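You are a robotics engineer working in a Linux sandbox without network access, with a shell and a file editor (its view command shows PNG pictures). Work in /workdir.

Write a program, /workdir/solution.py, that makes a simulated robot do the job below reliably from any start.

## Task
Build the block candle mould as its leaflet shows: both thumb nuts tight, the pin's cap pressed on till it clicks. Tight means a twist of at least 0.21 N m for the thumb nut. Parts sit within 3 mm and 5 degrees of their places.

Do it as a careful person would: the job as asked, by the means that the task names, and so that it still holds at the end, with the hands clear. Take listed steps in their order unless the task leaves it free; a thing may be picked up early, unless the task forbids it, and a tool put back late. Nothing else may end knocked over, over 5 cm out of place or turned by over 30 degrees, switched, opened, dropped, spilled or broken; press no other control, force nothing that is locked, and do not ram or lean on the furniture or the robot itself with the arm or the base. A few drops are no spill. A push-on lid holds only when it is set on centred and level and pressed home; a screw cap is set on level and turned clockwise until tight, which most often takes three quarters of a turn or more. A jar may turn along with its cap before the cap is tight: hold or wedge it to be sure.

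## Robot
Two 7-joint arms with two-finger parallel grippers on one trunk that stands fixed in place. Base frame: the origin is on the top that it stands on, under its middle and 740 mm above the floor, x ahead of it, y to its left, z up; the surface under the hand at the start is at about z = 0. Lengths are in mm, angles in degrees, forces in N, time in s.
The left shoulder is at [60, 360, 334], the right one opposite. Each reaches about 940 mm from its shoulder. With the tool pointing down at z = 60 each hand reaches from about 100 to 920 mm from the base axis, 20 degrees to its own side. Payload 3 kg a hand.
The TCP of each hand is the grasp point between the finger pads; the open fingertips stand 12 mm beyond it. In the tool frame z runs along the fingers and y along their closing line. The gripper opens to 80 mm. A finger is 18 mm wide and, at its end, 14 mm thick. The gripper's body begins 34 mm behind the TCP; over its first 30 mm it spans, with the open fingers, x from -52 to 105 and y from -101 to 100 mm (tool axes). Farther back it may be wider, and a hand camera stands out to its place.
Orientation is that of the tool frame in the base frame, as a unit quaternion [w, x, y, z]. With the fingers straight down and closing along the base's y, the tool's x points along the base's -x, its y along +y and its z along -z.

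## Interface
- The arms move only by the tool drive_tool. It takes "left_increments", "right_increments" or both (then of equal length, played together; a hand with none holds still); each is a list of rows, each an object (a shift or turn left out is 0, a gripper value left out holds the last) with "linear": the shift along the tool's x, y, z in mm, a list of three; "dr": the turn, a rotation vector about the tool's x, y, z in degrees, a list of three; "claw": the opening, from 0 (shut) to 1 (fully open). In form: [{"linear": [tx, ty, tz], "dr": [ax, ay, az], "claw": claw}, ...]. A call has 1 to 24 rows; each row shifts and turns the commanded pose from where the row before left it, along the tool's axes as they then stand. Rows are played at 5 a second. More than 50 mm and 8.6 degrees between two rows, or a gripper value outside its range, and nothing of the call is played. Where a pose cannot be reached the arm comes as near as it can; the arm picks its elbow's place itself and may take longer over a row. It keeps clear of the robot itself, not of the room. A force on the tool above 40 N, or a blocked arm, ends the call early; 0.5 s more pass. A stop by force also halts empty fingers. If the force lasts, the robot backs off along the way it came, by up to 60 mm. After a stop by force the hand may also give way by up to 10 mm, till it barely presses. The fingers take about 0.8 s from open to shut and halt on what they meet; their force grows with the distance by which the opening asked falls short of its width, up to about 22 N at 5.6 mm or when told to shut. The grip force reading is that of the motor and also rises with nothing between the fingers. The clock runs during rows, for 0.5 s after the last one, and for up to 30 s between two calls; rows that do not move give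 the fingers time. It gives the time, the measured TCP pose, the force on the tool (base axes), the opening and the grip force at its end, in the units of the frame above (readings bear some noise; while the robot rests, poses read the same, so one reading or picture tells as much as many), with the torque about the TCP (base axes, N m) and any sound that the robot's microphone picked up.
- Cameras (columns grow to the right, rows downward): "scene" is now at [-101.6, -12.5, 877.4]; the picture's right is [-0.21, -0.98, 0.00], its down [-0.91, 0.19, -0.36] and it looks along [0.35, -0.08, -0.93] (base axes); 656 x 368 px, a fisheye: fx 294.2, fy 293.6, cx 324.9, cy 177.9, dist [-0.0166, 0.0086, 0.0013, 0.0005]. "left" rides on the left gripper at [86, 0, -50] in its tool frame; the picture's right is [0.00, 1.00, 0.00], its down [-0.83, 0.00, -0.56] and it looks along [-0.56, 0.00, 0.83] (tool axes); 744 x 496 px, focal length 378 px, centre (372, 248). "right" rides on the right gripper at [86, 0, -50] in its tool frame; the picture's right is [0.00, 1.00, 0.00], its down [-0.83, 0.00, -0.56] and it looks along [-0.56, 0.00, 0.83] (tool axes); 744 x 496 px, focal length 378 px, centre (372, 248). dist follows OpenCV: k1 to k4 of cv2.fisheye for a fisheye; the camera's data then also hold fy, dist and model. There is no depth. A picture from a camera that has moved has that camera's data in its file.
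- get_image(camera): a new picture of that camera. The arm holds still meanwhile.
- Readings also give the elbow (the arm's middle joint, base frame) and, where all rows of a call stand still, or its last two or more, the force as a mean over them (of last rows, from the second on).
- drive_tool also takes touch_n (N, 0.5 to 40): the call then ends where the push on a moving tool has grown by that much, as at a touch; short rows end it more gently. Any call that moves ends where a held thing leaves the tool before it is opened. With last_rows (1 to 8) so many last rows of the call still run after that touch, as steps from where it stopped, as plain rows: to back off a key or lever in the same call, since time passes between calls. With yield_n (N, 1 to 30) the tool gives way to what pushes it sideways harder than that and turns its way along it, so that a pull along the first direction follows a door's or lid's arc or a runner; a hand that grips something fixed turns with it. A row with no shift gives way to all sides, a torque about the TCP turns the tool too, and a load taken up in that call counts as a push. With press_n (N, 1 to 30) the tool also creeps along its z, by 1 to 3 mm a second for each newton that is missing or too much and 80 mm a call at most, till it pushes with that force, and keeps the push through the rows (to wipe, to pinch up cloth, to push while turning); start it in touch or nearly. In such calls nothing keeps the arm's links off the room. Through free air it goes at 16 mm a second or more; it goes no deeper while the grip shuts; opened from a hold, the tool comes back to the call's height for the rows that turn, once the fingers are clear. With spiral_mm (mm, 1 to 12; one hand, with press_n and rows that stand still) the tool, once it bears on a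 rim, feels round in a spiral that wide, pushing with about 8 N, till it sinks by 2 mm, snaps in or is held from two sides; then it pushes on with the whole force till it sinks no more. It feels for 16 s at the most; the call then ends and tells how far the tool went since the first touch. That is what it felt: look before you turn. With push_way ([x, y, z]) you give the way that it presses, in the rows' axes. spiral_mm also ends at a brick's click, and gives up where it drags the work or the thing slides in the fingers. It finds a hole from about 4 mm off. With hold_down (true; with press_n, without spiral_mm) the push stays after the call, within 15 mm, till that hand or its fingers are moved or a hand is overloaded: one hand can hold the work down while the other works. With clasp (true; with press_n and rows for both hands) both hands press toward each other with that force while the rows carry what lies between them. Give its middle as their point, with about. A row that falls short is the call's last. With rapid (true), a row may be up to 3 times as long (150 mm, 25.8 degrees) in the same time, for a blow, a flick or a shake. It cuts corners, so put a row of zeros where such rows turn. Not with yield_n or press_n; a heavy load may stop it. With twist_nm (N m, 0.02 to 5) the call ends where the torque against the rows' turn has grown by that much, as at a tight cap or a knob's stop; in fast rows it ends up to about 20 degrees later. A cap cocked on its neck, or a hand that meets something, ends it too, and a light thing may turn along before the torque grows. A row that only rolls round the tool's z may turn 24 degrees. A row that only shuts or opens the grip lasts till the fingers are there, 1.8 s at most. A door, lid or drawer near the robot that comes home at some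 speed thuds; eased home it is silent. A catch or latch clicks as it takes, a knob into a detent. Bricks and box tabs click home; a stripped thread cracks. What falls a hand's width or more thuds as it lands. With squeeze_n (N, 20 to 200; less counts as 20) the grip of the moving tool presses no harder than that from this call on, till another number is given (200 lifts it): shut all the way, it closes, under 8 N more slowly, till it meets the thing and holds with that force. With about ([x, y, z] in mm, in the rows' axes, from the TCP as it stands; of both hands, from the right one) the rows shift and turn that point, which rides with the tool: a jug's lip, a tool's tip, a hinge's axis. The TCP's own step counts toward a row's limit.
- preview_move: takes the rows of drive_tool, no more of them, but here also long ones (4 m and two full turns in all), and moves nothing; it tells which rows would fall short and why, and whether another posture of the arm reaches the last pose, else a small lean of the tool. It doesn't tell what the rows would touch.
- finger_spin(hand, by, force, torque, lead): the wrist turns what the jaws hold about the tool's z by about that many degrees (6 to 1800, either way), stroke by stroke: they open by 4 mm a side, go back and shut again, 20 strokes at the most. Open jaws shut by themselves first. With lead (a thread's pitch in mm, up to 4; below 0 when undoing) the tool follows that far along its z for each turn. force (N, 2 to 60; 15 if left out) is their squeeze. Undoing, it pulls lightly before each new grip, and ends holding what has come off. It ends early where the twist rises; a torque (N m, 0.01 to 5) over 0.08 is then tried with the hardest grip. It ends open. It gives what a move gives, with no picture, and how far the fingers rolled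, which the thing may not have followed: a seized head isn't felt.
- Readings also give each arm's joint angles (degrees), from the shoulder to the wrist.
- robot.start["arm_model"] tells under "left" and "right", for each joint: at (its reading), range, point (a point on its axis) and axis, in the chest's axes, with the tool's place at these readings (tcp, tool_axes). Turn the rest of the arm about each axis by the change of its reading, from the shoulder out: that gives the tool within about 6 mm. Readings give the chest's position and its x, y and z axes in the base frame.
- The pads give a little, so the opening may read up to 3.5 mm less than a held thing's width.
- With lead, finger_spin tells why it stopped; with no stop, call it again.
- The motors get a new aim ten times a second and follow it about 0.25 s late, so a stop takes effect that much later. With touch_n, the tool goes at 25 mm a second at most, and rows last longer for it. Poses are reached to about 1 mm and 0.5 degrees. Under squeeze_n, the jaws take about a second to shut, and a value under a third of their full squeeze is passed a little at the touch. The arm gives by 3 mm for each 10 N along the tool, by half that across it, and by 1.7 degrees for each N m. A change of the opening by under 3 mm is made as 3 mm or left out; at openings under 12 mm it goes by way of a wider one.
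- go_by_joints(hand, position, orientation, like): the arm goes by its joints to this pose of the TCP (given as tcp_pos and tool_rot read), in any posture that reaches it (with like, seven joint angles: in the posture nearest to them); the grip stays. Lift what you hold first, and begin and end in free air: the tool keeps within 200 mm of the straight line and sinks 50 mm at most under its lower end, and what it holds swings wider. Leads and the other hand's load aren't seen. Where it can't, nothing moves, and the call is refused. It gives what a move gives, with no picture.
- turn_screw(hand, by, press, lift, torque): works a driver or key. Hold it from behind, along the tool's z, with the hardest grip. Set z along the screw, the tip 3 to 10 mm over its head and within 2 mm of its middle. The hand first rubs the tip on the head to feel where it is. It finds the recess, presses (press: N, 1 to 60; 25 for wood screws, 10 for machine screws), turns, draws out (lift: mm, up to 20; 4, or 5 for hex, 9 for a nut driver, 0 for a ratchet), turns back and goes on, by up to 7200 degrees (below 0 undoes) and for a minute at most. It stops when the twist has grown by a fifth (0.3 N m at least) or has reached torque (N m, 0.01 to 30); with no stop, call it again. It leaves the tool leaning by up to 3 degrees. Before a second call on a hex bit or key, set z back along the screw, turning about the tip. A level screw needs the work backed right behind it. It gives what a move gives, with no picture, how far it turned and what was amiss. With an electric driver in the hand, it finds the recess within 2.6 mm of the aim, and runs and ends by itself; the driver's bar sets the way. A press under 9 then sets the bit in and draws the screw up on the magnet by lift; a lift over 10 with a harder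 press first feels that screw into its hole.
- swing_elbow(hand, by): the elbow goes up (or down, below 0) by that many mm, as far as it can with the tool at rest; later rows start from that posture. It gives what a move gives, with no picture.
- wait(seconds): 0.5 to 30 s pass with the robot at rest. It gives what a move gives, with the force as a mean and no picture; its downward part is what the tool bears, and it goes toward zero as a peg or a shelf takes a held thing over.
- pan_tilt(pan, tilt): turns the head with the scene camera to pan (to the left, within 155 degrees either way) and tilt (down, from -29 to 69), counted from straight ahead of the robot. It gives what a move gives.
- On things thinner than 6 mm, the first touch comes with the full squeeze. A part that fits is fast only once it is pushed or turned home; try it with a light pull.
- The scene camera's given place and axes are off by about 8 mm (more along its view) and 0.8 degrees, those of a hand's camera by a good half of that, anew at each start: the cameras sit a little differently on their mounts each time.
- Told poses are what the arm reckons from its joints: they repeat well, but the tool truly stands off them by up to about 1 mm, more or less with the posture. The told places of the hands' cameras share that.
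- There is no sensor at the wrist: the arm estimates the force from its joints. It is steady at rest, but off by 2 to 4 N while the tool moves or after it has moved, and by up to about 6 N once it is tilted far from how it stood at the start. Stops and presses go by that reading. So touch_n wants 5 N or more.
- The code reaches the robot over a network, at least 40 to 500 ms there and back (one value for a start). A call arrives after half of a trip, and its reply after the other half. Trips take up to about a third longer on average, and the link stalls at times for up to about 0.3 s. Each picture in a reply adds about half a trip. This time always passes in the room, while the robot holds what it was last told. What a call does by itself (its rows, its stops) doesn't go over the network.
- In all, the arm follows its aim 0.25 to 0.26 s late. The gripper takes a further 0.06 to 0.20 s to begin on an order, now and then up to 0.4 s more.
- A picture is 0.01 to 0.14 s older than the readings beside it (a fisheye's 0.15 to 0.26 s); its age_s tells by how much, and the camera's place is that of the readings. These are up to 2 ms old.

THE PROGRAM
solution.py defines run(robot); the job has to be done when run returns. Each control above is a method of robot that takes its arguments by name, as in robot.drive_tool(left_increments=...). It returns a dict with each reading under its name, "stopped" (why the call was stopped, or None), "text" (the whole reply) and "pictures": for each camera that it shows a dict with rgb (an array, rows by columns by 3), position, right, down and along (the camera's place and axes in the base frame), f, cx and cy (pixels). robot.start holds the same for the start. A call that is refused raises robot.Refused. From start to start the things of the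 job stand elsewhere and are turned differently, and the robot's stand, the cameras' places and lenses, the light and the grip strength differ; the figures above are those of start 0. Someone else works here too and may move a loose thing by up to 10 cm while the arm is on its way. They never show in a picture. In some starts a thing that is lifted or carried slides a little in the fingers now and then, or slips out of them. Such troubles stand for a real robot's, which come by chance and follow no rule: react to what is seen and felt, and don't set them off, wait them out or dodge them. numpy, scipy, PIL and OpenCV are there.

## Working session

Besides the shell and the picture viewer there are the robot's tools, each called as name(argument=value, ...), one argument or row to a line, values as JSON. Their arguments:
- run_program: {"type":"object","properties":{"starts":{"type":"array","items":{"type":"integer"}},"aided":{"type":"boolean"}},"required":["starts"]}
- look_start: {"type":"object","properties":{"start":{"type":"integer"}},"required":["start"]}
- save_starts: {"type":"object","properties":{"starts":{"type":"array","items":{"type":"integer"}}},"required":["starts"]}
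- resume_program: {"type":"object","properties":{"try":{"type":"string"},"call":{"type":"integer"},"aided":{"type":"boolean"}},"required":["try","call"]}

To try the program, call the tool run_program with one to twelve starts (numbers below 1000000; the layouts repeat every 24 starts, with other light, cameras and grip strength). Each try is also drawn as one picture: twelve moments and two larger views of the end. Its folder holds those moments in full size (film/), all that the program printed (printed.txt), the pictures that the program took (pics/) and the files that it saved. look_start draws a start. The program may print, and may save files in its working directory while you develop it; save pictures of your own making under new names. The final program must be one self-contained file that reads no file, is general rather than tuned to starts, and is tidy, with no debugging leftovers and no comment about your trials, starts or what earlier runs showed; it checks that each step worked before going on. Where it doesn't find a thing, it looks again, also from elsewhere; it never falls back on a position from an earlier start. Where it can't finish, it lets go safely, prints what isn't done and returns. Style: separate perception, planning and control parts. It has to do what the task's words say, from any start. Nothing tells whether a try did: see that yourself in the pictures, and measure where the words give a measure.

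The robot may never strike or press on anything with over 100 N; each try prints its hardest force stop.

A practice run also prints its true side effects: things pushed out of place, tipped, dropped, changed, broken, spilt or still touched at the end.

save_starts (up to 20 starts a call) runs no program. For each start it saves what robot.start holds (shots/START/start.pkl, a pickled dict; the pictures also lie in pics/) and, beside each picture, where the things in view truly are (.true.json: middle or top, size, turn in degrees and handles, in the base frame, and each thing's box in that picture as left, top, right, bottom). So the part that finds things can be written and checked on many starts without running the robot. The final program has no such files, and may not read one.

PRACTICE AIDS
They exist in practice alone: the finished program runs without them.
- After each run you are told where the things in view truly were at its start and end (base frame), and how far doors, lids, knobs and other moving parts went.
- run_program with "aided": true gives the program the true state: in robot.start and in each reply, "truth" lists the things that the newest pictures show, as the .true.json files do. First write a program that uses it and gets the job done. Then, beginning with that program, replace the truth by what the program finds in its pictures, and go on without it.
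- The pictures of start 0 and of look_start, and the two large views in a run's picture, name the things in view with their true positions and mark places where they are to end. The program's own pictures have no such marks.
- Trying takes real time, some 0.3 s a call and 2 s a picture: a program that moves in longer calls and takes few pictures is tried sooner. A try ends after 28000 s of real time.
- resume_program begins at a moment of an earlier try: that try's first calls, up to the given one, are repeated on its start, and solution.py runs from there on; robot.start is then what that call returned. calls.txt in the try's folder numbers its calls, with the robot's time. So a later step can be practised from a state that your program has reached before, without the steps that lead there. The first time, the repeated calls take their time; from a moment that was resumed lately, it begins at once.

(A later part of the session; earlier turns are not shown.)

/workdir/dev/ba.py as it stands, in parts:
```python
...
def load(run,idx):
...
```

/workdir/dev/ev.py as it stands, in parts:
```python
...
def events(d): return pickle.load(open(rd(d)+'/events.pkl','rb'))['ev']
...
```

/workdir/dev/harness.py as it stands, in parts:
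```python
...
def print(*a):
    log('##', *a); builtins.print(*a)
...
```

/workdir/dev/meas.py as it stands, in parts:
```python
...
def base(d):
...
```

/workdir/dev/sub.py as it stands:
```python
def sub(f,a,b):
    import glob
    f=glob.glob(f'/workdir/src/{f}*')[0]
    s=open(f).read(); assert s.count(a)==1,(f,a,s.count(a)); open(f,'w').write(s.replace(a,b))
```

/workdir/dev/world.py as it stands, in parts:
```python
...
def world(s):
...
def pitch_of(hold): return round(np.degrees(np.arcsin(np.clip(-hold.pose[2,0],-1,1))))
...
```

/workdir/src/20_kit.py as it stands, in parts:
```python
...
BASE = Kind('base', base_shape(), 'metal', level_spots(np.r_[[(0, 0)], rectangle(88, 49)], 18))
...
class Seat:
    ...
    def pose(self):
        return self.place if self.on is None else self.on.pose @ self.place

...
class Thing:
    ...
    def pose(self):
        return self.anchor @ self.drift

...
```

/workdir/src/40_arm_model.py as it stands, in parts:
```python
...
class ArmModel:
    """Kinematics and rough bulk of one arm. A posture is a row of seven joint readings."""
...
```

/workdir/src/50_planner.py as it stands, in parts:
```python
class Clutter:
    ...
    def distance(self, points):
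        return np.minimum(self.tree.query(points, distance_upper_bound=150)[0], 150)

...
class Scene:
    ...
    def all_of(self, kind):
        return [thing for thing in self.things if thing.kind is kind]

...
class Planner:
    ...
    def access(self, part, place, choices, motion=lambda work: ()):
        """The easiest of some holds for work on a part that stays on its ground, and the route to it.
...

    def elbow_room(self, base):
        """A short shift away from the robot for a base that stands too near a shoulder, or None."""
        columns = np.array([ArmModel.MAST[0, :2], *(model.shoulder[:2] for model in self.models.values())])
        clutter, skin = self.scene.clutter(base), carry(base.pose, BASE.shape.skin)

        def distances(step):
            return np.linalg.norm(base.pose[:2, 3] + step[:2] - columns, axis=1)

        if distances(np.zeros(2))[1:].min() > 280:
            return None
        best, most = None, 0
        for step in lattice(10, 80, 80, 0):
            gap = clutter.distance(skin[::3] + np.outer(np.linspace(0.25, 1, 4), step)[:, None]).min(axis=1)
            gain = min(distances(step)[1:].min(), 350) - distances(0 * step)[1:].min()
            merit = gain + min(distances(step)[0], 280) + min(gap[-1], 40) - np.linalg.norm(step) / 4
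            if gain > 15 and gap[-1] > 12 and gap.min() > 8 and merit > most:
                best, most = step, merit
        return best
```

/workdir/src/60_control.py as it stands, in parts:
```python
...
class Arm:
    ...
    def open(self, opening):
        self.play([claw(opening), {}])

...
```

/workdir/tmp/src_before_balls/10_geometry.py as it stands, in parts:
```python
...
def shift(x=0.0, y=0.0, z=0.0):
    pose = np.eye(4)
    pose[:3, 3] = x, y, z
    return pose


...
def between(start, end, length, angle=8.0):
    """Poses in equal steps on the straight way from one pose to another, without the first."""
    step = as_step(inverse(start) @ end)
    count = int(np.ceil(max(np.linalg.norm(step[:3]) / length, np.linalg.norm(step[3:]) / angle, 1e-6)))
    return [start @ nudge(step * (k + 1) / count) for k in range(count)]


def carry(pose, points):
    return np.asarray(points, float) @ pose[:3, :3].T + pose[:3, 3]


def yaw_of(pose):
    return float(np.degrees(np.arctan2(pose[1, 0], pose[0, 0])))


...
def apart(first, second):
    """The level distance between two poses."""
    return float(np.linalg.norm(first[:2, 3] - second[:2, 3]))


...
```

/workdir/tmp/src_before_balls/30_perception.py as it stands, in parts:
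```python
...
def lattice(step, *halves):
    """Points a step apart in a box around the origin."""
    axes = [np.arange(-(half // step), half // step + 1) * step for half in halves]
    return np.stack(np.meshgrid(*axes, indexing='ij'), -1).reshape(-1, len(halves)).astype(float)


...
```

```bash
cd /workdir; ls runs/034_start46 | head -20; ls runs/034_start46/film; cat runs/034_start46/printed.txt | tail -20; sed -n 218,300p runs/034_start46/log.txt | cut -c1-170; bash dev/sum.sh 034
```

```text
calls.txt
cp_0.pkl
cp_1.pkl
cp_10.pkl
cp_11.pkl
cp_12.pkl
cp_13.pkl
cp_2.pkl
cp_3.pkl
cp_4.pkl
cp_5.pkl
cp_6.pkl
cp_7.pkl
cp_8.pkl
cp_9.pkl
cp_survey.pkl
cp_t12.pkl
cp_t13.pkl
events.pkl
film
00_0s.png
01_48s.png
02_111s.png
03_189s.png
04_301s.png
05_425s.png
06_659s.png
07_862s.png
08_1072s.png
09_1323s.png
10_1546s.png
11_1936s.png
Trouble: the smooth wall stopped 64 mm above its place.
Trouble: the smooth wall stopped 73 mm above its place.
Trouble: the right arm would fall short on its way down.
Trouble: neither arm has a way to take the cap to its place.
Trouble: neither arm has a way to take the cap to its place.
Trouble: neither arm has a way to take the cap to its place.
Trouble: neither arm has a way to take the cap to its place.
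Trouble: neither arm has a way to take the cap to its place.
Trouble: neither arm has a way to take the cap to its place.
Trouble: neither arm has a way to take the cap to its place.
~~~~~~^^
  File "solution.py", line 1734, in build
    self.persist(self.advance, seat)
    ~~~~~~~~~~~~^^^^^^^^^^^^^^^^^^^^
  File "solution.py", line 1746, in persist
    return action(*arguments)
  File "solution.py", line 1781, in advance
    raise Trouble(f'neither arm has a way to take the {seat.kind.name} to its place')
<run_path>.Trouble: neither arm has a way to take the cap to its place

## Trouble: the right hand was stopped: stopped in row 3 (right hand): the held thing left the tool; the commanded pose is now the measured one.
## The post is no longer in the fingers.
132 288s drive r 7  p [448.  178.9 329.9] z [-0.  0.] F [ 0.6 -0.2  0.3] M [-0.13 -0.03 -0.36] w 0.0 [52 21  3 91 -1 69 56]  
133 290s go_by r 0  p [ 390.9 -430.3  509.3] z [-0.56  0.  ] F [-0.7 -0.5 -0.2] M [ 0.01 -0.16 -0.3 ] w 0.0 [ -5 -16  -3 108  -6 122  -9]  
134 292s drive r 1  p [ 391.  -430.2  509.3] z [-0.56  0.  ] F [-0.7 -0.5 -0.2] M [ 0.01 -0.16 -0.29] w 0.0   
135 image right
136 295s go_by r 0  p [390.6 -59.7 509.2] z [-0.56 -0.  ] F [-0.5 -2.1 -0.7] M [ 0.18 -0.08 -0.29] w 0.0 [ 12  -2  20  94  20 116  36]  
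137 296s drive r 1  p [390.8 -60.2 509.2] z [-0.56  0.  ] F [-0.5 -2.1 -0.7] M [ 0.18 -0.08 -0.29] w 0.0   
138 image right
   track 60 base [135, 138] d [-0.25 -1.63 -0.57  0.01 -0.    0.06] z -0.6 sup 0.8 1026
   track 61 base [135, 138] d [-0.24 -1.64 -0.69  0.02 -0.    0.1 ] z -0.7 sup 0.8 1021
   track 62 rack [135, 138] d [ 0.12 -0.02 -0.51 -0.    0.01 -0.01] z -0.5 sup 0.94 350
   track 63 frame [135, 138] d [ 0.02  0.34 -0.23  0.   -0.    0.01] z 11.8 sup 0.77 660
   track 64 frame [135, 138] d [ 0.02  0.35 -0.26  0.   -0.02  0.07] z 11.7 sup 0.78 660
   track 65 bar [135, 138] d [-0.07 -0.   -0.18 -0.   -0.   -0.04] z 11.8 sup 0.82 337
   track 66 bar [135, 138] d [-0.08 -0.01 -0.29 -0.   -0.   -0.08] z 11.7 sup 0.82 337
   track 67 nut [135, 138] d [-0.2  -0.11 -0.31  0.   -0.    0.  ] z -0.3 sup 0.8 141
   track 68 nut [135, 138] d [-0.25 -0.11 -0.5   0.   -0.    0.  ] z -0.5 sup 0.79 141
   track 69 nut [135, 138] d [-0.02 -0.05  0.42 -0.    0.    0.  ] z 0.4 sup 0.83 142
   track 70 nut [135, 138] d [-0.01  0.01  0.71 -0.    0.    0.  ] z 0.7 sup 0.86 142
   track 71 cap [135, 138] d [-0.26  0.41  0.2  -0.   -0.    0.  ] z 0.2 sup 0.73 51
   track 72 cap [135, 138] d [-0.59  1.37  0.06 -0.   -0.    0.  ] z 0.1 sup 0.76 51
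MOVE post right at [ 0.  0. 89.] lean 0 drop 0 cost 0.7 to [229.65 -60.72   6.42] base
139 301s drive r 2  p [390.8 -60.2 509.2] z [-0.56 -0.  ] F [-0.5 -2.1 -0.7] M [ 0.18 -0.08 -0.29] w 34.0   
140 304s go_by r 0  p [447.7 179.1 329.5] z [-0. -0.] F [-0.8 -0.9  2.1] M [ 0.1  -0.14 -0.23] w 34.0 [54 21  0 91  0 69 54]  
141 305s drive r 1  p [448.  178.7 329.8] z [-0. -0.] F [-0.9 -1.   2.1] M [ 0.12 -0.15 -0.24] w 34.0   
142 preview_move every row is in reach
143 image right
   track 73 post [143] d [ 0.53  1.32  0.33 -0.    0.   -1.03] z 0.3 sup 0.92 150
144 310s drive r 16  p [447.5 179.8 154. ] z [-0.  0.] F [-2.1 -1.6  0.8] M [ 0.04 -0.23 -0.24] w 34.0 [ 54  32   0 100   0  48  55]  
145 image right
   track 74 post [143, 145] d [-0.13  1.25  3.05 -0.   -0.01 -1.2 ] z 3.0 sup 0.93 284
146 313s drive r 5  p [448.  179.8 117. ] z [ 0. -0.] F [-2.6 -0.5  1.2] M [-0.11 -0.27 -0.32] w 34.0   
147 image right
   track 75 post [143, 145, 147] d [-0.47  1.19  3.59 -0.   -0.01 -1.41] z 3.6 sup 0.91 393
148 317s drive r 8 {'touch_n': 9} p [447.4 180.   92.9] z [ 0. -0.] F [-1.2  0.   0.4] M [ 0.01 -0.11 -0.35] w 34.0 [ 54  38   0 100   0  42  56]  
149 319s drive r 2  p [447.4 180.1  93.1] z [ 0. -0.] F [-1.2  0.   0.6] M [ 0.01 -0.1  -0.34] w 18.2   
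  gripped 18.2
150 321s drive r 5  p [447.4 180.  113.8] z [ 0. -0.] F [-1.2 -0.4 -1.5] M [-0.13 -0.07 -0.37] w 18.2   
151 323s drive r 5  p [447.7 178.6 153.6] z [0. 0.] F [-1.4 -0.1 -0.7] M [-0.06  0.01 -0.06] w 18.2   
152 326s drive r 10  p [447.8 178.4 330.4] z [-0.  0.] F [ 0.9  0.  -1.1] M [ 0.    0.11 -0.19] w 18.2 [53 20  2 91  0 68 54]  
153 image right
   track 76 post [153] d [ 0.21  0.36  0.19 -0.03 -0.04 -0.05] z 241.1 sup 0.88 90
154 330s go_by r 0  p [388.3 140.9 317.3] z [-0.17 -0.06] F [-0.5  0.5 -1.5] M [ 0.05 -0.1  -0.39] w 18.2 [ 17  19  43 100  -6  74  29]  
155 332s go_by r 0  p [328.4 100.2 361.6] z [-0.15 -0.11] F [-1.3  0.5 -0.2] M [-0.1  -0.05 -0.27] w 18.2 [-21  16  86 110 -11  79   3]  
156 335s go_by r 0  p [230.  -61.  330.1] z [0. 0.] F [ 0.   0.2 -1.6] M [-0.05 -0.05 -0.26] w 18.2 [-61  58 131 151 -41  79 -30]  
157 336s drive r 1  p [230.1 -60.6 330. ] z [ 0. -0.] F [-0.1  0.1 -1.6] M [-0.04 -0.05 -0.27] w 18.2   
158 preview_move every row is in reach
159 image right
   track 77 post [159] d [ 0.15  0.39  0.26  0.   -0.   -0.07] z 240.7 sup 0.96 90
   track 78 base [159] d [ 0.27  0.19  0.11 -0.    0.01  0.03] z 0.1 sup 0.97 436
160 342s drive r 15  p [229.7 -60.6 164.9] z [-0. -0.] F [-1.4  0.1 -1. ] M [ 0.   -0.28 -0.22] w 18.2 [-55  45 105 161 -59  52 -25]  
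161 image right
   track 79 post [161] d [ 0.15  0.36  0.29 -0.02 -0.   -0.05] z 75.7 sup 0.93 90
   track 80 base [159, 161] d [ 0.43 -0.05 -0.23 -0.    0.    0.07] z -0.2 sup 0.94 797
162 345s drive r 8  p [228.6 -61.1 125.4] z [0. 0.] F [-0.7  0.   0.3] M [-0.07 -0.07 -0.36] w 18.2 [-48  39  94 161 -65  44 -21]  
163 image right
   track 81 post [163] d [ 0.1   0.54  0.22  0.09  0.   -0.03] z 36.1 sup 0.91 90
   track 82 base [159, 161, 163] d [ 0.16  0.    0.07 -0.05 -0.02 -0.01] z 0.1 sup 0.82 1112
   track 83 base [159, 161, 163] d [ 0.18 -0.03  0.09 -0.09 -0.02  0.01] z 0.1 sup 0.82 1110
164 349s drive r 3  p [227.4 -61.6 116.1] z [-0.    0.01] F [-0.7  0.4  1.1] M [ 0.05 -0.1  -0.36] w 18.2   
165 image right
   track 84 post [165] d [ 0.09  0.67  0.23  0.2   0.01 -0.01] z 26.8 sup 0.82 90
   track 85 post [165] d [-0.23  0.51  0.75  0.06  0.08 -0.05] z 27.3 sup 0.81 89
   track 86 base [161, 163, 165] d [ 0.03 -0.07  0.13 -0.04 -0.02 -0.04] z 0.1 sup 0.79 969
   track 87 base [161, 163, 165] d [ 0.05 -0.08  0.14 -0.05 -0.02 -0.03] z 0.1 sup 0.8 969
166 352s drive r 4  p [227.8 -60.9 112. ] z [-0.    0.01] F [-1.   0.3  1.2] M [ 0.13 -0.21 -0.29] w 18.2   
167 354s drive r 5  p [228.2 -61.6 112. ] z [0. 0.] F [-0.4  0.2  0.8] M [ 0.15 -0.04 -0.35] w 18.2   
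168 356s drive r 5  p [228.5 -61.4 111.9] z [0.01 0.  ] F [0.1 0.8 0.4] M [ 0.1   0.06 -0.28] w 18.2   
169 358s drive r 5  p [228.  -60.7 112.3] z [0.   0.01] F [-0.5  0.2  0.2] M [-0.02 -0.03 -0.14] w 18.2   
170 360s drive r 5  p [228.2 -61.  111.6] z [0.   0.01] F [-0.5  0.2 -0.1] M [-0.09 -0.03 -0.27] w 18.2   
171 362s drive r 5  p [228.3 -61.5 111.2] z [0.   0.01] F [-0.8 -0.6 -0.2] M [ 0.1  -0.11 -0.21] w 18.2   
172 364s drive r 3  p [228.1 -61.6 106.5] z [0.   0.01] F [-1.2 -0.2 -0.1] M [ 0.04 -0.13 -0.25] w 18.2   
  probe short 0.6
173 366s drive r 5 {'touch_n': 7} p [228.  -61.2  95.4] z [0.   0.01] F [-1.5 -2.8  9.5] M [-0.43 -0.14 -0.12] w 18.2  stopped in row 5 (right hand): the force on the too
  down -1.0
174 368s drive r 2  p [228.  -61.2  95.4] z [0.   0.01] F [-1.2  0.1  0.2] M [-0.12 -0.22 -0.16] w 26.1   
175 370s drive r 7  p [227.9 -62.1 125.2] z [0.   0.01] F [-1.8 -0.3 -0.4] M [ 0.01 -0.36 -0.36] w 26.1 [-48  39  95 161 -65  43 -21]  
176 372s drive r 5  p [229.9 -60.4 165.9] z [ 0. -0.] F [-1.1 -1.1  0.8] M [ 0.02 -0.06 -0.16] w 26.1   
177 image right
178 376s drive r 10  p [229.4 -60.7 329.7] z [ 0. -0.] F [-1.6  0.   0. ] M [ 0.1 -0.1 -0.3] w 26.1 [-62  58 131 150 -41  79 -30]  
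179 image right
   track 88 base [179, 177] d [ 0.36  0.22 -0.18  0.    0.    0.08] z -0.2 sup 0.89 851
== 034_start26
pad:r30(4) {Trouble: the right hand fell short of its aim.} pad:r30(4) {Trouble: the right hand fell short of its aim.} pad:r30(4) {Trouble: the right hand fell short of its aim.} pad:r30(4) {Trouble: the right hand fell short of its aim.} pad:r30(4) {Trouble: the right hand fell short of its aim.} pad:r30(4) {Trouble: the right hand fell short of its aim.} pad:r30(4) {Trouble: the right hand fell short of its aim.} {~~~~~~~~~~^^^^^^^^^^^} {cpu 71.194446899}
== 034_start31
pad:r50(6) pin:r(2) post:l(2) post:r(1) post:r(1) post:r12(2) flut:rd20(2) flut:r12d13(4) REF flut:r12d13(6) SLID[0.4 -0.1 4.8 -0.0 3.2 0.1] smoo:rd13(3) SLID[-2.5 0.0 1.4 0.1 0.8 0.0] smoo:r1d20(2) smoo:rd13(2) SLID[-3.1 0.1 2.8 -0.0 0.8 0.0] smoo:r1d20(2) SLID[2.2 -0.1 1.8 0.3 -4.1 -0.1] fram:r(1) bar:l(3) REF bar:l(3) p4.3 SPIRAL[0.1 -2.0 -26.9 0.0 0.2 0.5] p8.9 SPIRAL[3.6 0.4 -25.7 0.3 -0.1 0.4] dn24.8 {Trouble: the bar stopped 25 mm above its place.} bar:l(2) p4.5 SPIRAL[0.3 -2.2 -27.0 0.6 -0.2 0.9] p8.9 SPIRAL[3.5 -0.7 -26.0 -0.2 0.1 -0.2] dn24.8 {Trouble: the bar stopped 25 mm above its place.} bar:l(2) SLID[0.5 -0.0 -0.6 0.0 -2.8 -0.0] p6.5 SPIRAL[2.8 0.1 -29.3 0.3 -0.0 1.0] p11.9 SPIRAL[5.5 0.5 -29.1 -0.0 -0.3 -0.4] dn28.6 {Trouble: the bar stopped 29 mm above its place.} bar:l3(2) SLID[-0.6 0.1 2.3 -0.0 1.7 -0.1] p3.9 SPIRAL[-0.5 0.3 -26.6 -0.5 -0.3 1.3] p9.1 SPIRAL[-2.9 1.6 -26.4 0.3 0.1 -0.1] dn25.4 {Trouble: the bar stopped 25 mm above its place.} bar:l2(2) SLID[-0.3 -0.0 0.9 -0.0 1.8 0.0] p4.2 SPIRAL[1.4 -1.0 -26.9 -0.2 -0.1 1.1] p8.6 SPIRAL[3.3 -1.2 -25.7 0.0 -0.0 -0.3] dn24.6 {Trouble: the bar stopped 25 mm above its place.} bar:l(2) SLID[0.6 0.0 -0.5 0.0 -3.1 -0.3] p4.2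 SPIRAL[3.4 -0.0 -26.6 0.2 0.0 1.1] p9.5 SPIRAL[3.9 0.2 -26.6 0.2 -0.2 -0.1] dn26.9 {Trouble: the bar stopped 27 mm above its place.} {turn action(*arguments)} {cpu 403.174364958}
== 034_start32
pad:r30(4) pin:r(1) post:r(1) post:r(1) post:r(1) post:l(3) {Trouble: the rack is not seen where it should be.} MOVED rack[-0.0 -1.0 0.8 -0.0 -0.0 -2.0] post:l(3) MOVED rack[2.3 -0.9 1.3 -0.1 0.0 2.0] {Trouble: the post is not seen where it should be.} MOVED rack[-2.5 0.6 -0.5 -0.0 0.0 -1.9] post:l(3) MOVED rack[5.1 -2.3 1.1 -0.0 -0.0 2.0] SLID[-0.1 0.3 2.1 0.4 0.2 -0.3] post:l1(2) MOVED base[5.2 2.1 0.9 0.2 -0.1 1.9] {Trouble: the base is not seen where it should be.} MOVED base[-5.5 -1.5 0.2 -0.0 -0.0 -1.8] MOVED rack[-4.7 2.7 0.4 -0.0 0.0 -2.0] post:l1(2) MOVED base[5.4 0.9 1.1 0.2 -0.1 1.8] {Trouble: the base is not seen where it should be.} MOVED base[-5.3 -0.6 -0.3 0.0 -0.0 -1.8] post:l1(2) MOVED base[5.2 0.8 1.0 0.2 -0.1 1.8] {Trouble: the base is not seen where it should be.} MOVED base[-5.2 -0.8 0.1 0.0 -0.0 -1.9] post:l1(2) MOVED base[5.2 1.1 0.9 0.1 -0.1 1.9] {Trouble: the base is not seen where it should be.} MOVED base[-5.5 -1.0 0.8 0.0 -0.0 -1.8] post:l1(2) MOVED base[5.6 1.1 1.1 0.1 -0.1 1.7] {Trouble: the base is not seen where it should be.} {~~~~~^^^^^^^^^^^} {cpu 128.94013831299998}
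== 034_start34
pad:r50(7) SLID[0.1 -0.2 1.1 0.1 -6.0 -0.0] pad:r56(0) SLID[1.4 0.0 0.3 -0.1 -6.1 -0.1] p1.6 pin:r(2) post:r(2) post:r(1) post:r(2) post:l(4) {Trouble: the left hand was stopped: stopped in row 4 (left hand): the held thing left the tool; the command} {The post is no longer in the fingers.} post:l(4) MOVED post[-0.9 -0.8 4.2 -0.0 -0.0 0.4] {Trouble: the left hand was stopped: stopped in row 4 (left hand): the held thing left the tool; the command} {The post is no longer in the fingers.} post:l(4) {Trouble: the post is not seen where it should be.} post:l(4) {Trouble: the post is not seen where it should be.} post:l(4) {Trouble: the post is not seen where it should be.} post:l(4) {Trouble: the post is not seen where it should be.} post:l(4) {Trouble: the post is not seen where it should be.} {, in fetch} {cpu 135.806229861}
== 034_start36
pad:l15(22)>None REF pad:l15(22)>None REF pad:l15(23)>None REF pad:l15(24)>None REF pad:l15(24)>None {Trouble: there is no free way for the left arm.} pad:l15(25)>None {Trouble: there is no free way for the left arm.} pad:l15(26)>None {Trouble: there is no free way for the left arm.} pad:r46(15)>None REF pad:r46(16)>None REF pad:l46(18)>None REF pad:r46(18)>None REF pad:l46(18)>None REF pad:r46(19)>None REF pad:r46(20)>None REF pad:r46(20)>None REF pad:r46(21)>None REF pad:l46(22)>None {Trouble: there is no free way for the left arm.} pad:r46(23)>None REF pad:r46(18)>None pad:r30(3) pin:r(1) post:r(1) post:r(1) post:r(2) post:l(3) SLID[-1.8 -0.2 0.5 0.2 0.2 -0.0] flut:rd13(2) {Trouble: neither arm has a way to take the fluted wall to its place.} {Trouble: neither arm has a way to take the fluted wall to its place.} {Trouble: neither arm has a way to take the fluted wall to its place.} {Trouble: neither arm has a way to take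 the fluted wall to its place.} {Trouble: neither arm has a way to take the fluted wall to its place.} {Trouble: neither arm has a way to take the fluted wall to its place.} {Trouble: neither arm has a way to take the fluted wall to its place.} {##} {cpu 518.321841208}
== 034_start37
cap:l12(9)>None REF cap:l12(9)>None pad:r30(5) {Trouble: the pad is not seen where it should be.} {The pad is now 68 mm from where it was.} pad:r30(6) pin:r(1) post:l(3) post:r(1) post:r(1) post:r(1) flut:rd13(1) flut:rd13(2) smoo:r12d6(3) MOVED post[2.6 2.7 -2.7 2.2 -1.3 0.0] smoo:rd13(2) fram:r(1) bar:r25(4) nut:r12(2) A:l0 nut:l12(4) A:r0 cap:r(1) {FINISHED} {cpu 264.90458369099997}
== 034_start44
pad:r30(4) SLID[1.0 0.3 -1.2 -0.0 1.9 -0.1] pad:r28(1) p4.9 SPIRAL[-0.2 -1.2 -0.8 0.1 2.1 1.0] pin:r25(3) post:r25(4) post:r12(2) post:r12(2) post:l(4) REF post:l(5) REF post:l(6) REF post:l(8) {Trouble: there is no free way for the left arm.} post:l(9) {Trouble: there is no free way for the left arm.} post:l(10) REF post:l(11) {Trouble: there is no free way for the left arm.} post:l(10)>rack post:l12(5) REF post:l12(7) REF post:l12(8) REF post:l12(10) {Trouble: there is no free way for the left arm.} post:l12(11) {Trouble: there is no free way for the left arm.} post:l12(12) REF post:l12(13)>rack post:l25(7) REF post:l25(8) REF post:l25(10) REF post:l25(11) REF post:l25(12) REF post:l25(14) {Trouble: there is no free way for the left arm.} post:l25(15) {Trouble: there is no free way for the left arm.} post:l25(16)>rack post:l38(9) REF post:l38(10) REF post:l38(12) REF post:l38(16) {Trouble: there is no free way for the left arm.} post:l38(19)>rack post:l50(11) REF post:l50(12) REF post:l50(18) {Trouble: there is no free way for the left arm.} post:l50(22)>rack post:l12(13) REF post:l12(14) REF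 post:l12(15) REF post:l12(17) {Trouble: there is no free way for the left arm.} post:l12(18) {Trouble: there is no free way for the left arm.} post:l12(19)>rack post:l(13) REF post:l(14) {Trouble: there is no free way for the left arm.} post:l(15) {Trouble: there is no free way for the left arm.} post:l(16) REF post:l(18) REF post:l(18)>rack post:l38(13) REF post:l38(15) {Trouble: go_by_joints was refused: it found no way there; nothing moved.} post:l38(16) {Trouble: go_by_joints was refused: it found no way there; nothing moved.} post:l38(18) REF post:l38(19) REF post:l38(21) REF post:l38(22) {Trouble: there is no free way for the left arm.} post:l38(24)>rack post:l25(16) REF post:l25(17) REF post:l25(18) REF post:l25(19) REF post:l25(21) REF post:l25(22) REF post:l25(24) {Trouble: there is no free way for the left arm.} post:l25(25) {Trouble: there is no free way for the left arm.} post:l25(26)>rack post:l(19) REF post:l(20) REF post:l(22) REF post:l(23) REF post:l(24) {Trouble: there is no free way for the left arm.} post:l(24)>rack post:l50(18) REF post:l50(29)>rack post:l12(19) REF post:l12(21) REF post:l12(22) {Trouble: there is no free way for the left arm.} post:l12(28) REF post:l12(30) {Trouble: there is no free way for the left arm.} post:l12(31)>rack {Trouble: the left hand was stopped: stopped in row 8 (left hand): the held thing left the tool; the command} {The post is no longer in the fingers.} {The cap is now 584 mm from where it was.} post:l38(22) {Trouble: go_by_joints was refused: it found no way there; nothing moved.} post:l38(24) {Trouble: go_by_joints was refused: it found no way there; nothing moved.} post:l38(26) {Trouble: go_by_joints was refused: it found no way there; nothing moved.} post:l38(27) {Trouble: go_by_joints was refused: it found no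 way there; nothing moved.} post:l38(32) {Trouble: there is no free way for the left arm.} post:l38(33)>rack dn-2.1 post:l12(25) REF post:l12(26) {Trouble: there is no free way for the left arm.} post:l12(31)>rack post:l(25) {Trouble: there is no free way for the left arm.} post:l(26) {Trouble: there is no free way for the left arm.} post:l(28) {Trouble: there is no free way for the left arm.} post:l(29) REF post:l(30) REF post:l(31)>rack post:l25(26) REF post:l25(28) {Trouble: there is no free way for the left arm.} post:l25(29) REF post:l25(35)>rack post:l38(28) REF post:l38(33) {Trouble: there is no free way for the left arm.} post:l38(38)>rack post:l25(30) {Trouble: there is no free way for the left arm.} post:l25(31) {Trouble: there is no free way for the left arm.} post:l25(35) {Trouble: there is no free way for the left arm.} post:l25(39)>rack post:l(31) REF post:l(33) REF post:l(34) {Trouble: there is no free way for the left arm.} post:l(35) REF post:l(37) {Trouble: there is no free way for the left arm.} post:l(37)>rack post:l12(32) {Trouble: there is no free way for the left arm.} post:l12(34) {Trouble: there is no free way for the left arm.} post:l12(41)>rack post:l12(35) {Trouble: there is no free way for the left arm.} post:l12(44)>rack post:l(38) REF post:l(39) {Trouble: there is no free way for the left arm.} post:l(41) REF post:l(42) REF post:l(44) REF post:l(50) {Trouble: there is no free way for the left arm.} post:l(51) {Trouble: there is no free way for the left arm.} post:l(52) {Trouble: there is no free way for the left arm.} {Trouble: neither arm has a way to take the post to its place.} post:l(38)>rack post:l38(33) {Trouble: there is no free way for the left arm.} {Trouble: neither arm has a way to take the post to its place.} post:l38(41)>rack post:l38(33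) {Trouble: there is no free way for the left arm.} {Trouble: neither arm has a way to take the post to its place.} {Trouble: neither arm has a way to take the post to its place.} {Trouble: neither arm has a way to take the post to its place.} post:l38(41)>rack post:l25(33) REF {Trouble: neither arm has a way to take the post to its place.} post:l25(38)>rack post:l12(31) REF post:l12(32) REF post:l12(34) {Trouble: there is no free way for the left arm.} post:l12(35) {Trouble: there is no free way for the left arm.} post:l12(36) REF post:l12(42) {Trouble: there is no free way for the left arm.} post:l12(44)>rack post:l12(38) REF post:l12(39) REF post:l12(40) REF post:l12(42) {Trouble: there is no free way for the left arm.} post:l12(43) {Trouble: there is no free way for the left arm.} post:l12(44) {Trouble: there is no free way for the left arm.} {Trouble: neither arm has a way to take the post to its place.} {Trouble: neither arm has a way to take the post to its place.} {Trouble: neither arm has a way to take the post to its place.} {Trouble: neither arm has a way to take the post to its place.} {Trouble: neither arm has a way to take the post to its place.} {~~~~~^^} {cpu 3888.117395102}
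== 034_start46
pad:r30(3) pin:r(1) post:r(1) {Trouble: the right hand was stopped: stopped in row 3 (right hand): the held thing left the tool; the comma} {The post is no longer in the fingers.} post:r(1) post:r(1) post:r(2) post:l(2) flut:rd13(1) flut:rd20(2) SLID[-0.6 -0.0 5.4 -0.2 7.7 0.0] smoo:rd20(2) SLID[-3.8 0.1 1.9 0.1 1.3 0.0] SLID[-0.6 -0.1 -1.7 -0.2 -4.2 -0.0] p2.2 SPIRAL[6.3 0.7 -83.8 0.0 0.4 0.4] dn64.1 {Trouble: the smooth wall stopped 64 mm above its place.} SLID[2.0 0.1 1.5 0.1 3.5 0.0] smoo:rd20(1) smoo:r12d13(3) SLID[-2.4 0.6 -1.3 -0.1 -6.7 0.2] smoo:r19d13(1) SLID[2.7 -0.0 -2.5 0.1 -1.0 0.0] p4.6 SPIRAL[30.5 2.1 -80.7 0.2 0.2 -0.4] dn73.3 {Trouble: the smooth wall stopped 73 mm above its place.} SLID[0.3 0.3 2.1 -0.4 5.7 -0.1] smoo:r14d13(1) SLID[0.4 0.1 0.5 0.2 2.1 0.1] fram:r(2) SLID[-0.1 -0.1 0.3 -0.3 -3.8 -0.1] bar:r12(2) REF bar:r12(3) nut:l(3) A:l0 nut:l12(4) dn-1.7 MOVED nut[-0.6 0.6 -2.1 -0.4 -0.1 -0.0] sits[-0.6 0.6 -2.1 -0.4 -0.1 -0.0] A:r0 {Trouble: neither arm has a way to take the cap to its place.} {Trouble: neither arm has a way to take the cap to its place.} {Trouble: neither arm has a way to take the cap to its place.} {Trouble: neither arm has a way to take the cap to its place.} {Trouble: neither arm has a way to take the cap to its place.} {Trouble: neither arm has a way to take the cap to its place.} {Trouble: neither arm has a way to take the cap to its place.} {~~~~~~^^} {cpu 1100.7472619070002}
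```

```bash
cd /workdir; ls runs/034_start34 | grep -v '^v' ; ls runs/034_start34/v*.png | tail -5; grep -n "left the tool" runs/034_start44/log.txt | cut -c1-200; python3 - <<'P'
import pickle
for d in ('034_start34','034_start44'):
    e=pickle.load(open(f'/workdir/runs/{d}/events.pkl','rb'))
    t=e['truth']; print(len(t)); 
    last={}
    for n,x in t:
        if 'post' in x['name']: last.setdefault(n,[]).append(x)
    for n in sorted(last)[-2:]:
        for x in last[n]: print(n,x)
P
```

```text
calls.txt
cp_0.pkl
cp_1.pkl
cp_2.pkl
cp_3.pkl
cp_4.pkl
cp_survey.pkl
events.pkl
film
film.png
log.txt
pics
printed.txt
solution.py
runs/034_start34/v83.png
runs/034_start34/v85.png
runs/034_start34/v87.png
runs/034_start34/v9.png
runs/034_start34/v93.png
1482:858 2507s drive l 15  p [ 311.9 -177.9  240.5] z [ 0.01 -0.21] F [-1.8  0.   1.2] M [-0.34 -0.22 -0.04] w 0.0 [ 51  10  14 124   4  35 -25] stopped in row 8 (left hand): the held thing left the t
1483:## Trouble: the left hand was stopped: stopped in row 8 (left hand): the held thing left the tool; the commanded pose is now the measured one.
6146
385 {'name': 'corner post', 'centre': [357.0, -447.0, 57.0], 'size': [18.0, 18.0, 100.0], 'yaw': 127.0, 'tilt': 0, 'foot_top_z': [7.0, 107.0]}
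385 {'name': 'corner post', 'centre': [415.0, -405.0, 57.0], 'size': [18.0, 18.0, 100.0], 'yaw': 36.0, 'tilt': 0, 'foot_top_z': [7.0, 107.0]}
385 {'name': 'corner post', 'centre': [371.0, -347.0, 57.0], 'size': [18.0, 18.0, 100.0], 'yaw': -54.0, 'tilt': 0, 'foot_top_z': [7.0, 107.0]}
385 {'name': 'corner post', 'centre': [420.0, -151.0, 27.0], 'size': [18.0, 18.0, 100.0], 'yaw': -69.0, 'tilt': 90, 'foot_top_z': [18.0, 36.0]}
386 {'name': 'corner post', 'centre': [357.0, -447.0, 57.0], 'size': [18.0, 18.0, 100.0], 'yaw': 127.0, 'tilt': 0, 'foot_top_z': [7.0, 107.0]}
386 {'name': 'corner post', 'centre': [415.0, -405.0, 57.0], 'size': [18.0, 18.0, 100.0], 'yaw': 36.0, 'tilt': 0, 'foot_top_z': [7.0, 107.0]}
386 {'name': 'corner post', 'centre': [371.0, -347.0, 57.0], 'size': [18.0, 18.0, 100.0], 'yaw': -54.0, 'tilt': 0, 'foot_top_z': [7.0, 107.0]}
386 {'name': 'corner post', 'centre': [420.0, -151.0, 27.0], 'size': [18.0, 18.0, 100.0], 'yaw': -69.0, 'tilt': 90, 'foot_top_z': [18.0, 36.0]}
24972
1563 {'name': 'corner post', 'centre': [350.0, -441.0, 57.0], 'size': [18.0, 18.0, 100.0], 'yaw': -79.0, 'tilt': 0, 'foot_top_z': [7.0, 107.0]}
1563 {'name': 'corner post', 'centre': [280.0, -456.0, 57.0], 'size': [18.0, 18.0, 100.0], 'yaw': -168.0, 'tilt': 0, 'foot_top_z': [7.0, 107.0]}
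1563 {'name': 'corner post', 'centre': [336.0, -371.0, 57.0], 'size': [18.0, 18.0, 100.0], 'yaw': -79.0, 'tilt': 0, 'foot_top_z': [7.0, 107.0]}
1563 {'name': 'corner post', 'centre': [309.0, 369.0, 500.0], 'size': [18.0, 18.0, 100.0], 'yaw': -180.0, 'tilt': 12, 'foot_top_z': [449.0, 551.0]}
1564 {'name': 'corner post', 'centre': [350.0, -441.0, 57.0], 'size': [18.0, 18.0, 100.0], 'yaw': -79.0, 'tilt': 0, 'foot_top_z': [7.0, 107.0]}
1564 {'name': 'corner post', 'centre': [280.0, -456.0, 57.0], 'size': [18.0, 18.0, 100.0], 'yaw': -168.0, 'tilt': 0, 'foot_top_z': [7.0, 107.0]}
1564 {'name': 'corner post', 'centre': [336.0, -371.0, 57.0], 'size': [18.0, 18.0, 100.0], 'yaw': -79.0, 'tilt': 0, 'foot_top_z': [7.0, 107.0]}
1564 {'name': 'corner post', 'centre': [309.0, 369.0, 500.0], 'size': [18.0, 18.0, 100.0], 'yaw': -180.0, 'tilt': 12, 'foot_top_z': [449.0, 551.0]}
```

```bash
cd /workdir; sed -n 517,600p runs/034_start34/log.txt | grep -E "image|MOVE|Trouble" | head -20; python3 - <<'P'
import cv2,numpy as np,glob
fs=sorted(glob.glob('/workdir/runs/034_start34/v*.png'),key=lambda f:int(f.split('/v')[-1][:-4]))
print([f.split('/v')[-1] for f in fs[-22:]])
P
```

```text
## Trouble: the left hand was stopped: stopped in row 4 (left hand): the held thing left the tool; the commanded pose is now the measured one.
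312 image right
315 image right
MOVE post left at [ 0.  0. 89.] lean 0 drop 0 cost 3.6 to [ 313.01 -390.51    7.26] base
322 image left
## Trouble: the post is not seen where it should be.
328 image right
331 image right
MOVE post left at [ 0.  0. 89.] lean 0 drop 0 cost 3.6 to [ 313.05 -390.67    7.21] base
338 image left
## Trouble: the post is not seen where it should be.
344 image right
347 image right
MOVE post left at [ 0.  0. 89.] lean 0 drop 0 cost 3.6 to [ 312.52 -391.07    7.  ] base
['274.png', '276.png', '287.png', '290.png', '297.png', '299.png', '301.png', '312.png', '315.png', '322.png', '328.png', '331.png', '338.png', '344.png', '347.png', '354.png', '360.png', '363.png', '370.png', '376.png', '379.png', '386.png']
```

```bash
cd /workdir; python3 - <<'P'
import cv2,numpy as np
ims=[cv2.imread(f'runs/034_start34/v{n}.png')[::-1,::-1] for n in (312,315,322,299)]
cv2.imwrite('tmp/m.png',np.vstack([np.hstack(ims[:2]),np.hstack(ims[2:])]))
P
```

```text
(no output)
```

View /workdir/tmp/m.png

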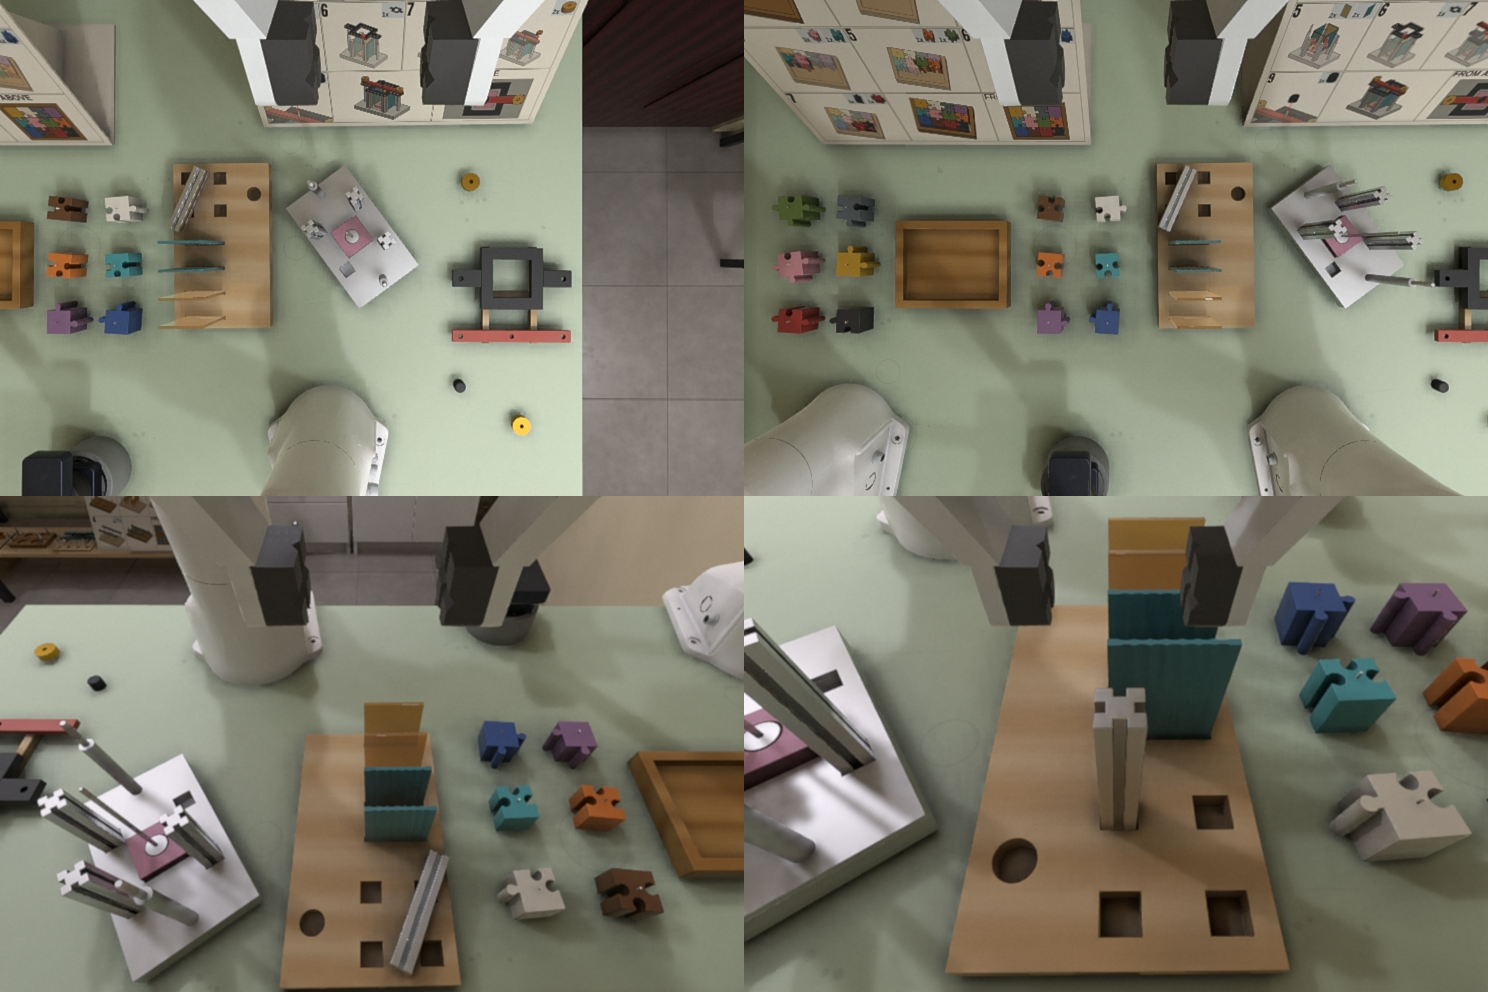

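```bash
cd /workdir; cat > /tmp/e1.py <<'P'
exec(open('/workdir/dev/sub.py').read())
s=open('/workdir/src/50_planner.py').read()
a=s.index('    def elbow_room')
s=s[:a]+'''    def elbow_room(self, base):
        """Short shifts away from the robot for a base that stands too near a shoulder, best first."""
        columns = np.array([ArmModel.MAST[0, :2], *(model.shoulder[:2] for model in self.models.values())])
        clutter, skin, found = self.scene.clutter(base), carry(base.pose, BASE.shape.skin), []

        def distances(step):
            return np.linalg.norm(base.pose[:2, 3] + step[:2] - columns, axis=1)

        now = distances(np.zeros(2))[1:].min()
        for step in lattice(7, 63, 63, 0) if now < 280 else ():
            gap = clutter.distance(skin[::3] + np.outer(np.linspace(0.25, 1, 4), step)[:, None]).min(axis=1)
            gain = min(distances(step)[1:].min(), 330) - now
            if gain > 15 and gap[-1] > 12 and gap.min() > 8:
                merit = gain + min(distances(step)[0], 280) + min(gap[-1], 40) / 3 - np.linalg.norm(step) / 4
                found.append((merit, step))
        return [step for _, step in sorted(found, key=lambda pair: -pair[0])]
'''
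open('/workdir/src/50_planner.py','w').write(s)
P
python3 /tmp/e1.py; cat > /tmp/t1.py <<'P'
exec(open('/workdir/dev/world.py').read())
def acc(P,*a):
    try: r=P.access(*a); return f'{r[1].side[0]}{-pitch_of(r[0])}({r[1].cost:.0f})'
    except Trouble: return 'NONE'
for s in range(24):
    S,P=world(s); base=S.all_of(BASE)[0]; t=time.time()
    steps=P.elbow_room(base)
    d=[round(apart(base.pose,shift(*m.shoulder))) for m in P.models.values()]
    if min(d)<300: print(s,d,base.pose[:2,3],round(yaw_of(base.pose)),len(steps),[(st[:2].tolist(),acc(P,base,base.pose,BASE.holds,lambda w:between(w,shift(*st)@w,10))) for st in steps[:1]+steps[3:12:4]],round(time.time()-t),flush=True)
P
OMP_NUM_THREADS=1 python3 /tmp/t1.py
```

```text
0 [504, 239] [ 145. -137.] -6 138 [([63.0, 56.0], 'NONE'), ([63.0, 35.0], 'r40(1)'), ([63.0, 28.0], 'r40(1)'), ([56.0, 28.0], 'r40(1)')] 4
4 [814, 267] [ 322. -411.] -100 25 [([42.0, -14.0], 'r40(0)'), ([42.0, 7.0], 'r40(0)'), ([35.0, 0.0], 'r40(0)'), ([35.0, 14.0], 'r40(0)')] 4
15 [799, 268] [ 326. -393.] -131 84 [([63.0, 0.0], 'r40(0)'), ([63.0, -14.0], 'r40(0)'), ([56.0, -14.0], 'r-28(0)'), ([63.0, 14.0], 'r40(0)')] 7
20 [812, 254] [ 308. -413.] -169 66 [([63.0, 63.0], 'r40(0)'), ([63.0, 42.0], 'r40(0)'), ([56.0, 49.0], 'r40(0)'), ([49.0, 63.0], 'r40(0)')] 6
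21 [806, 291] [ 349. -392.] -180 0 [] 0
```

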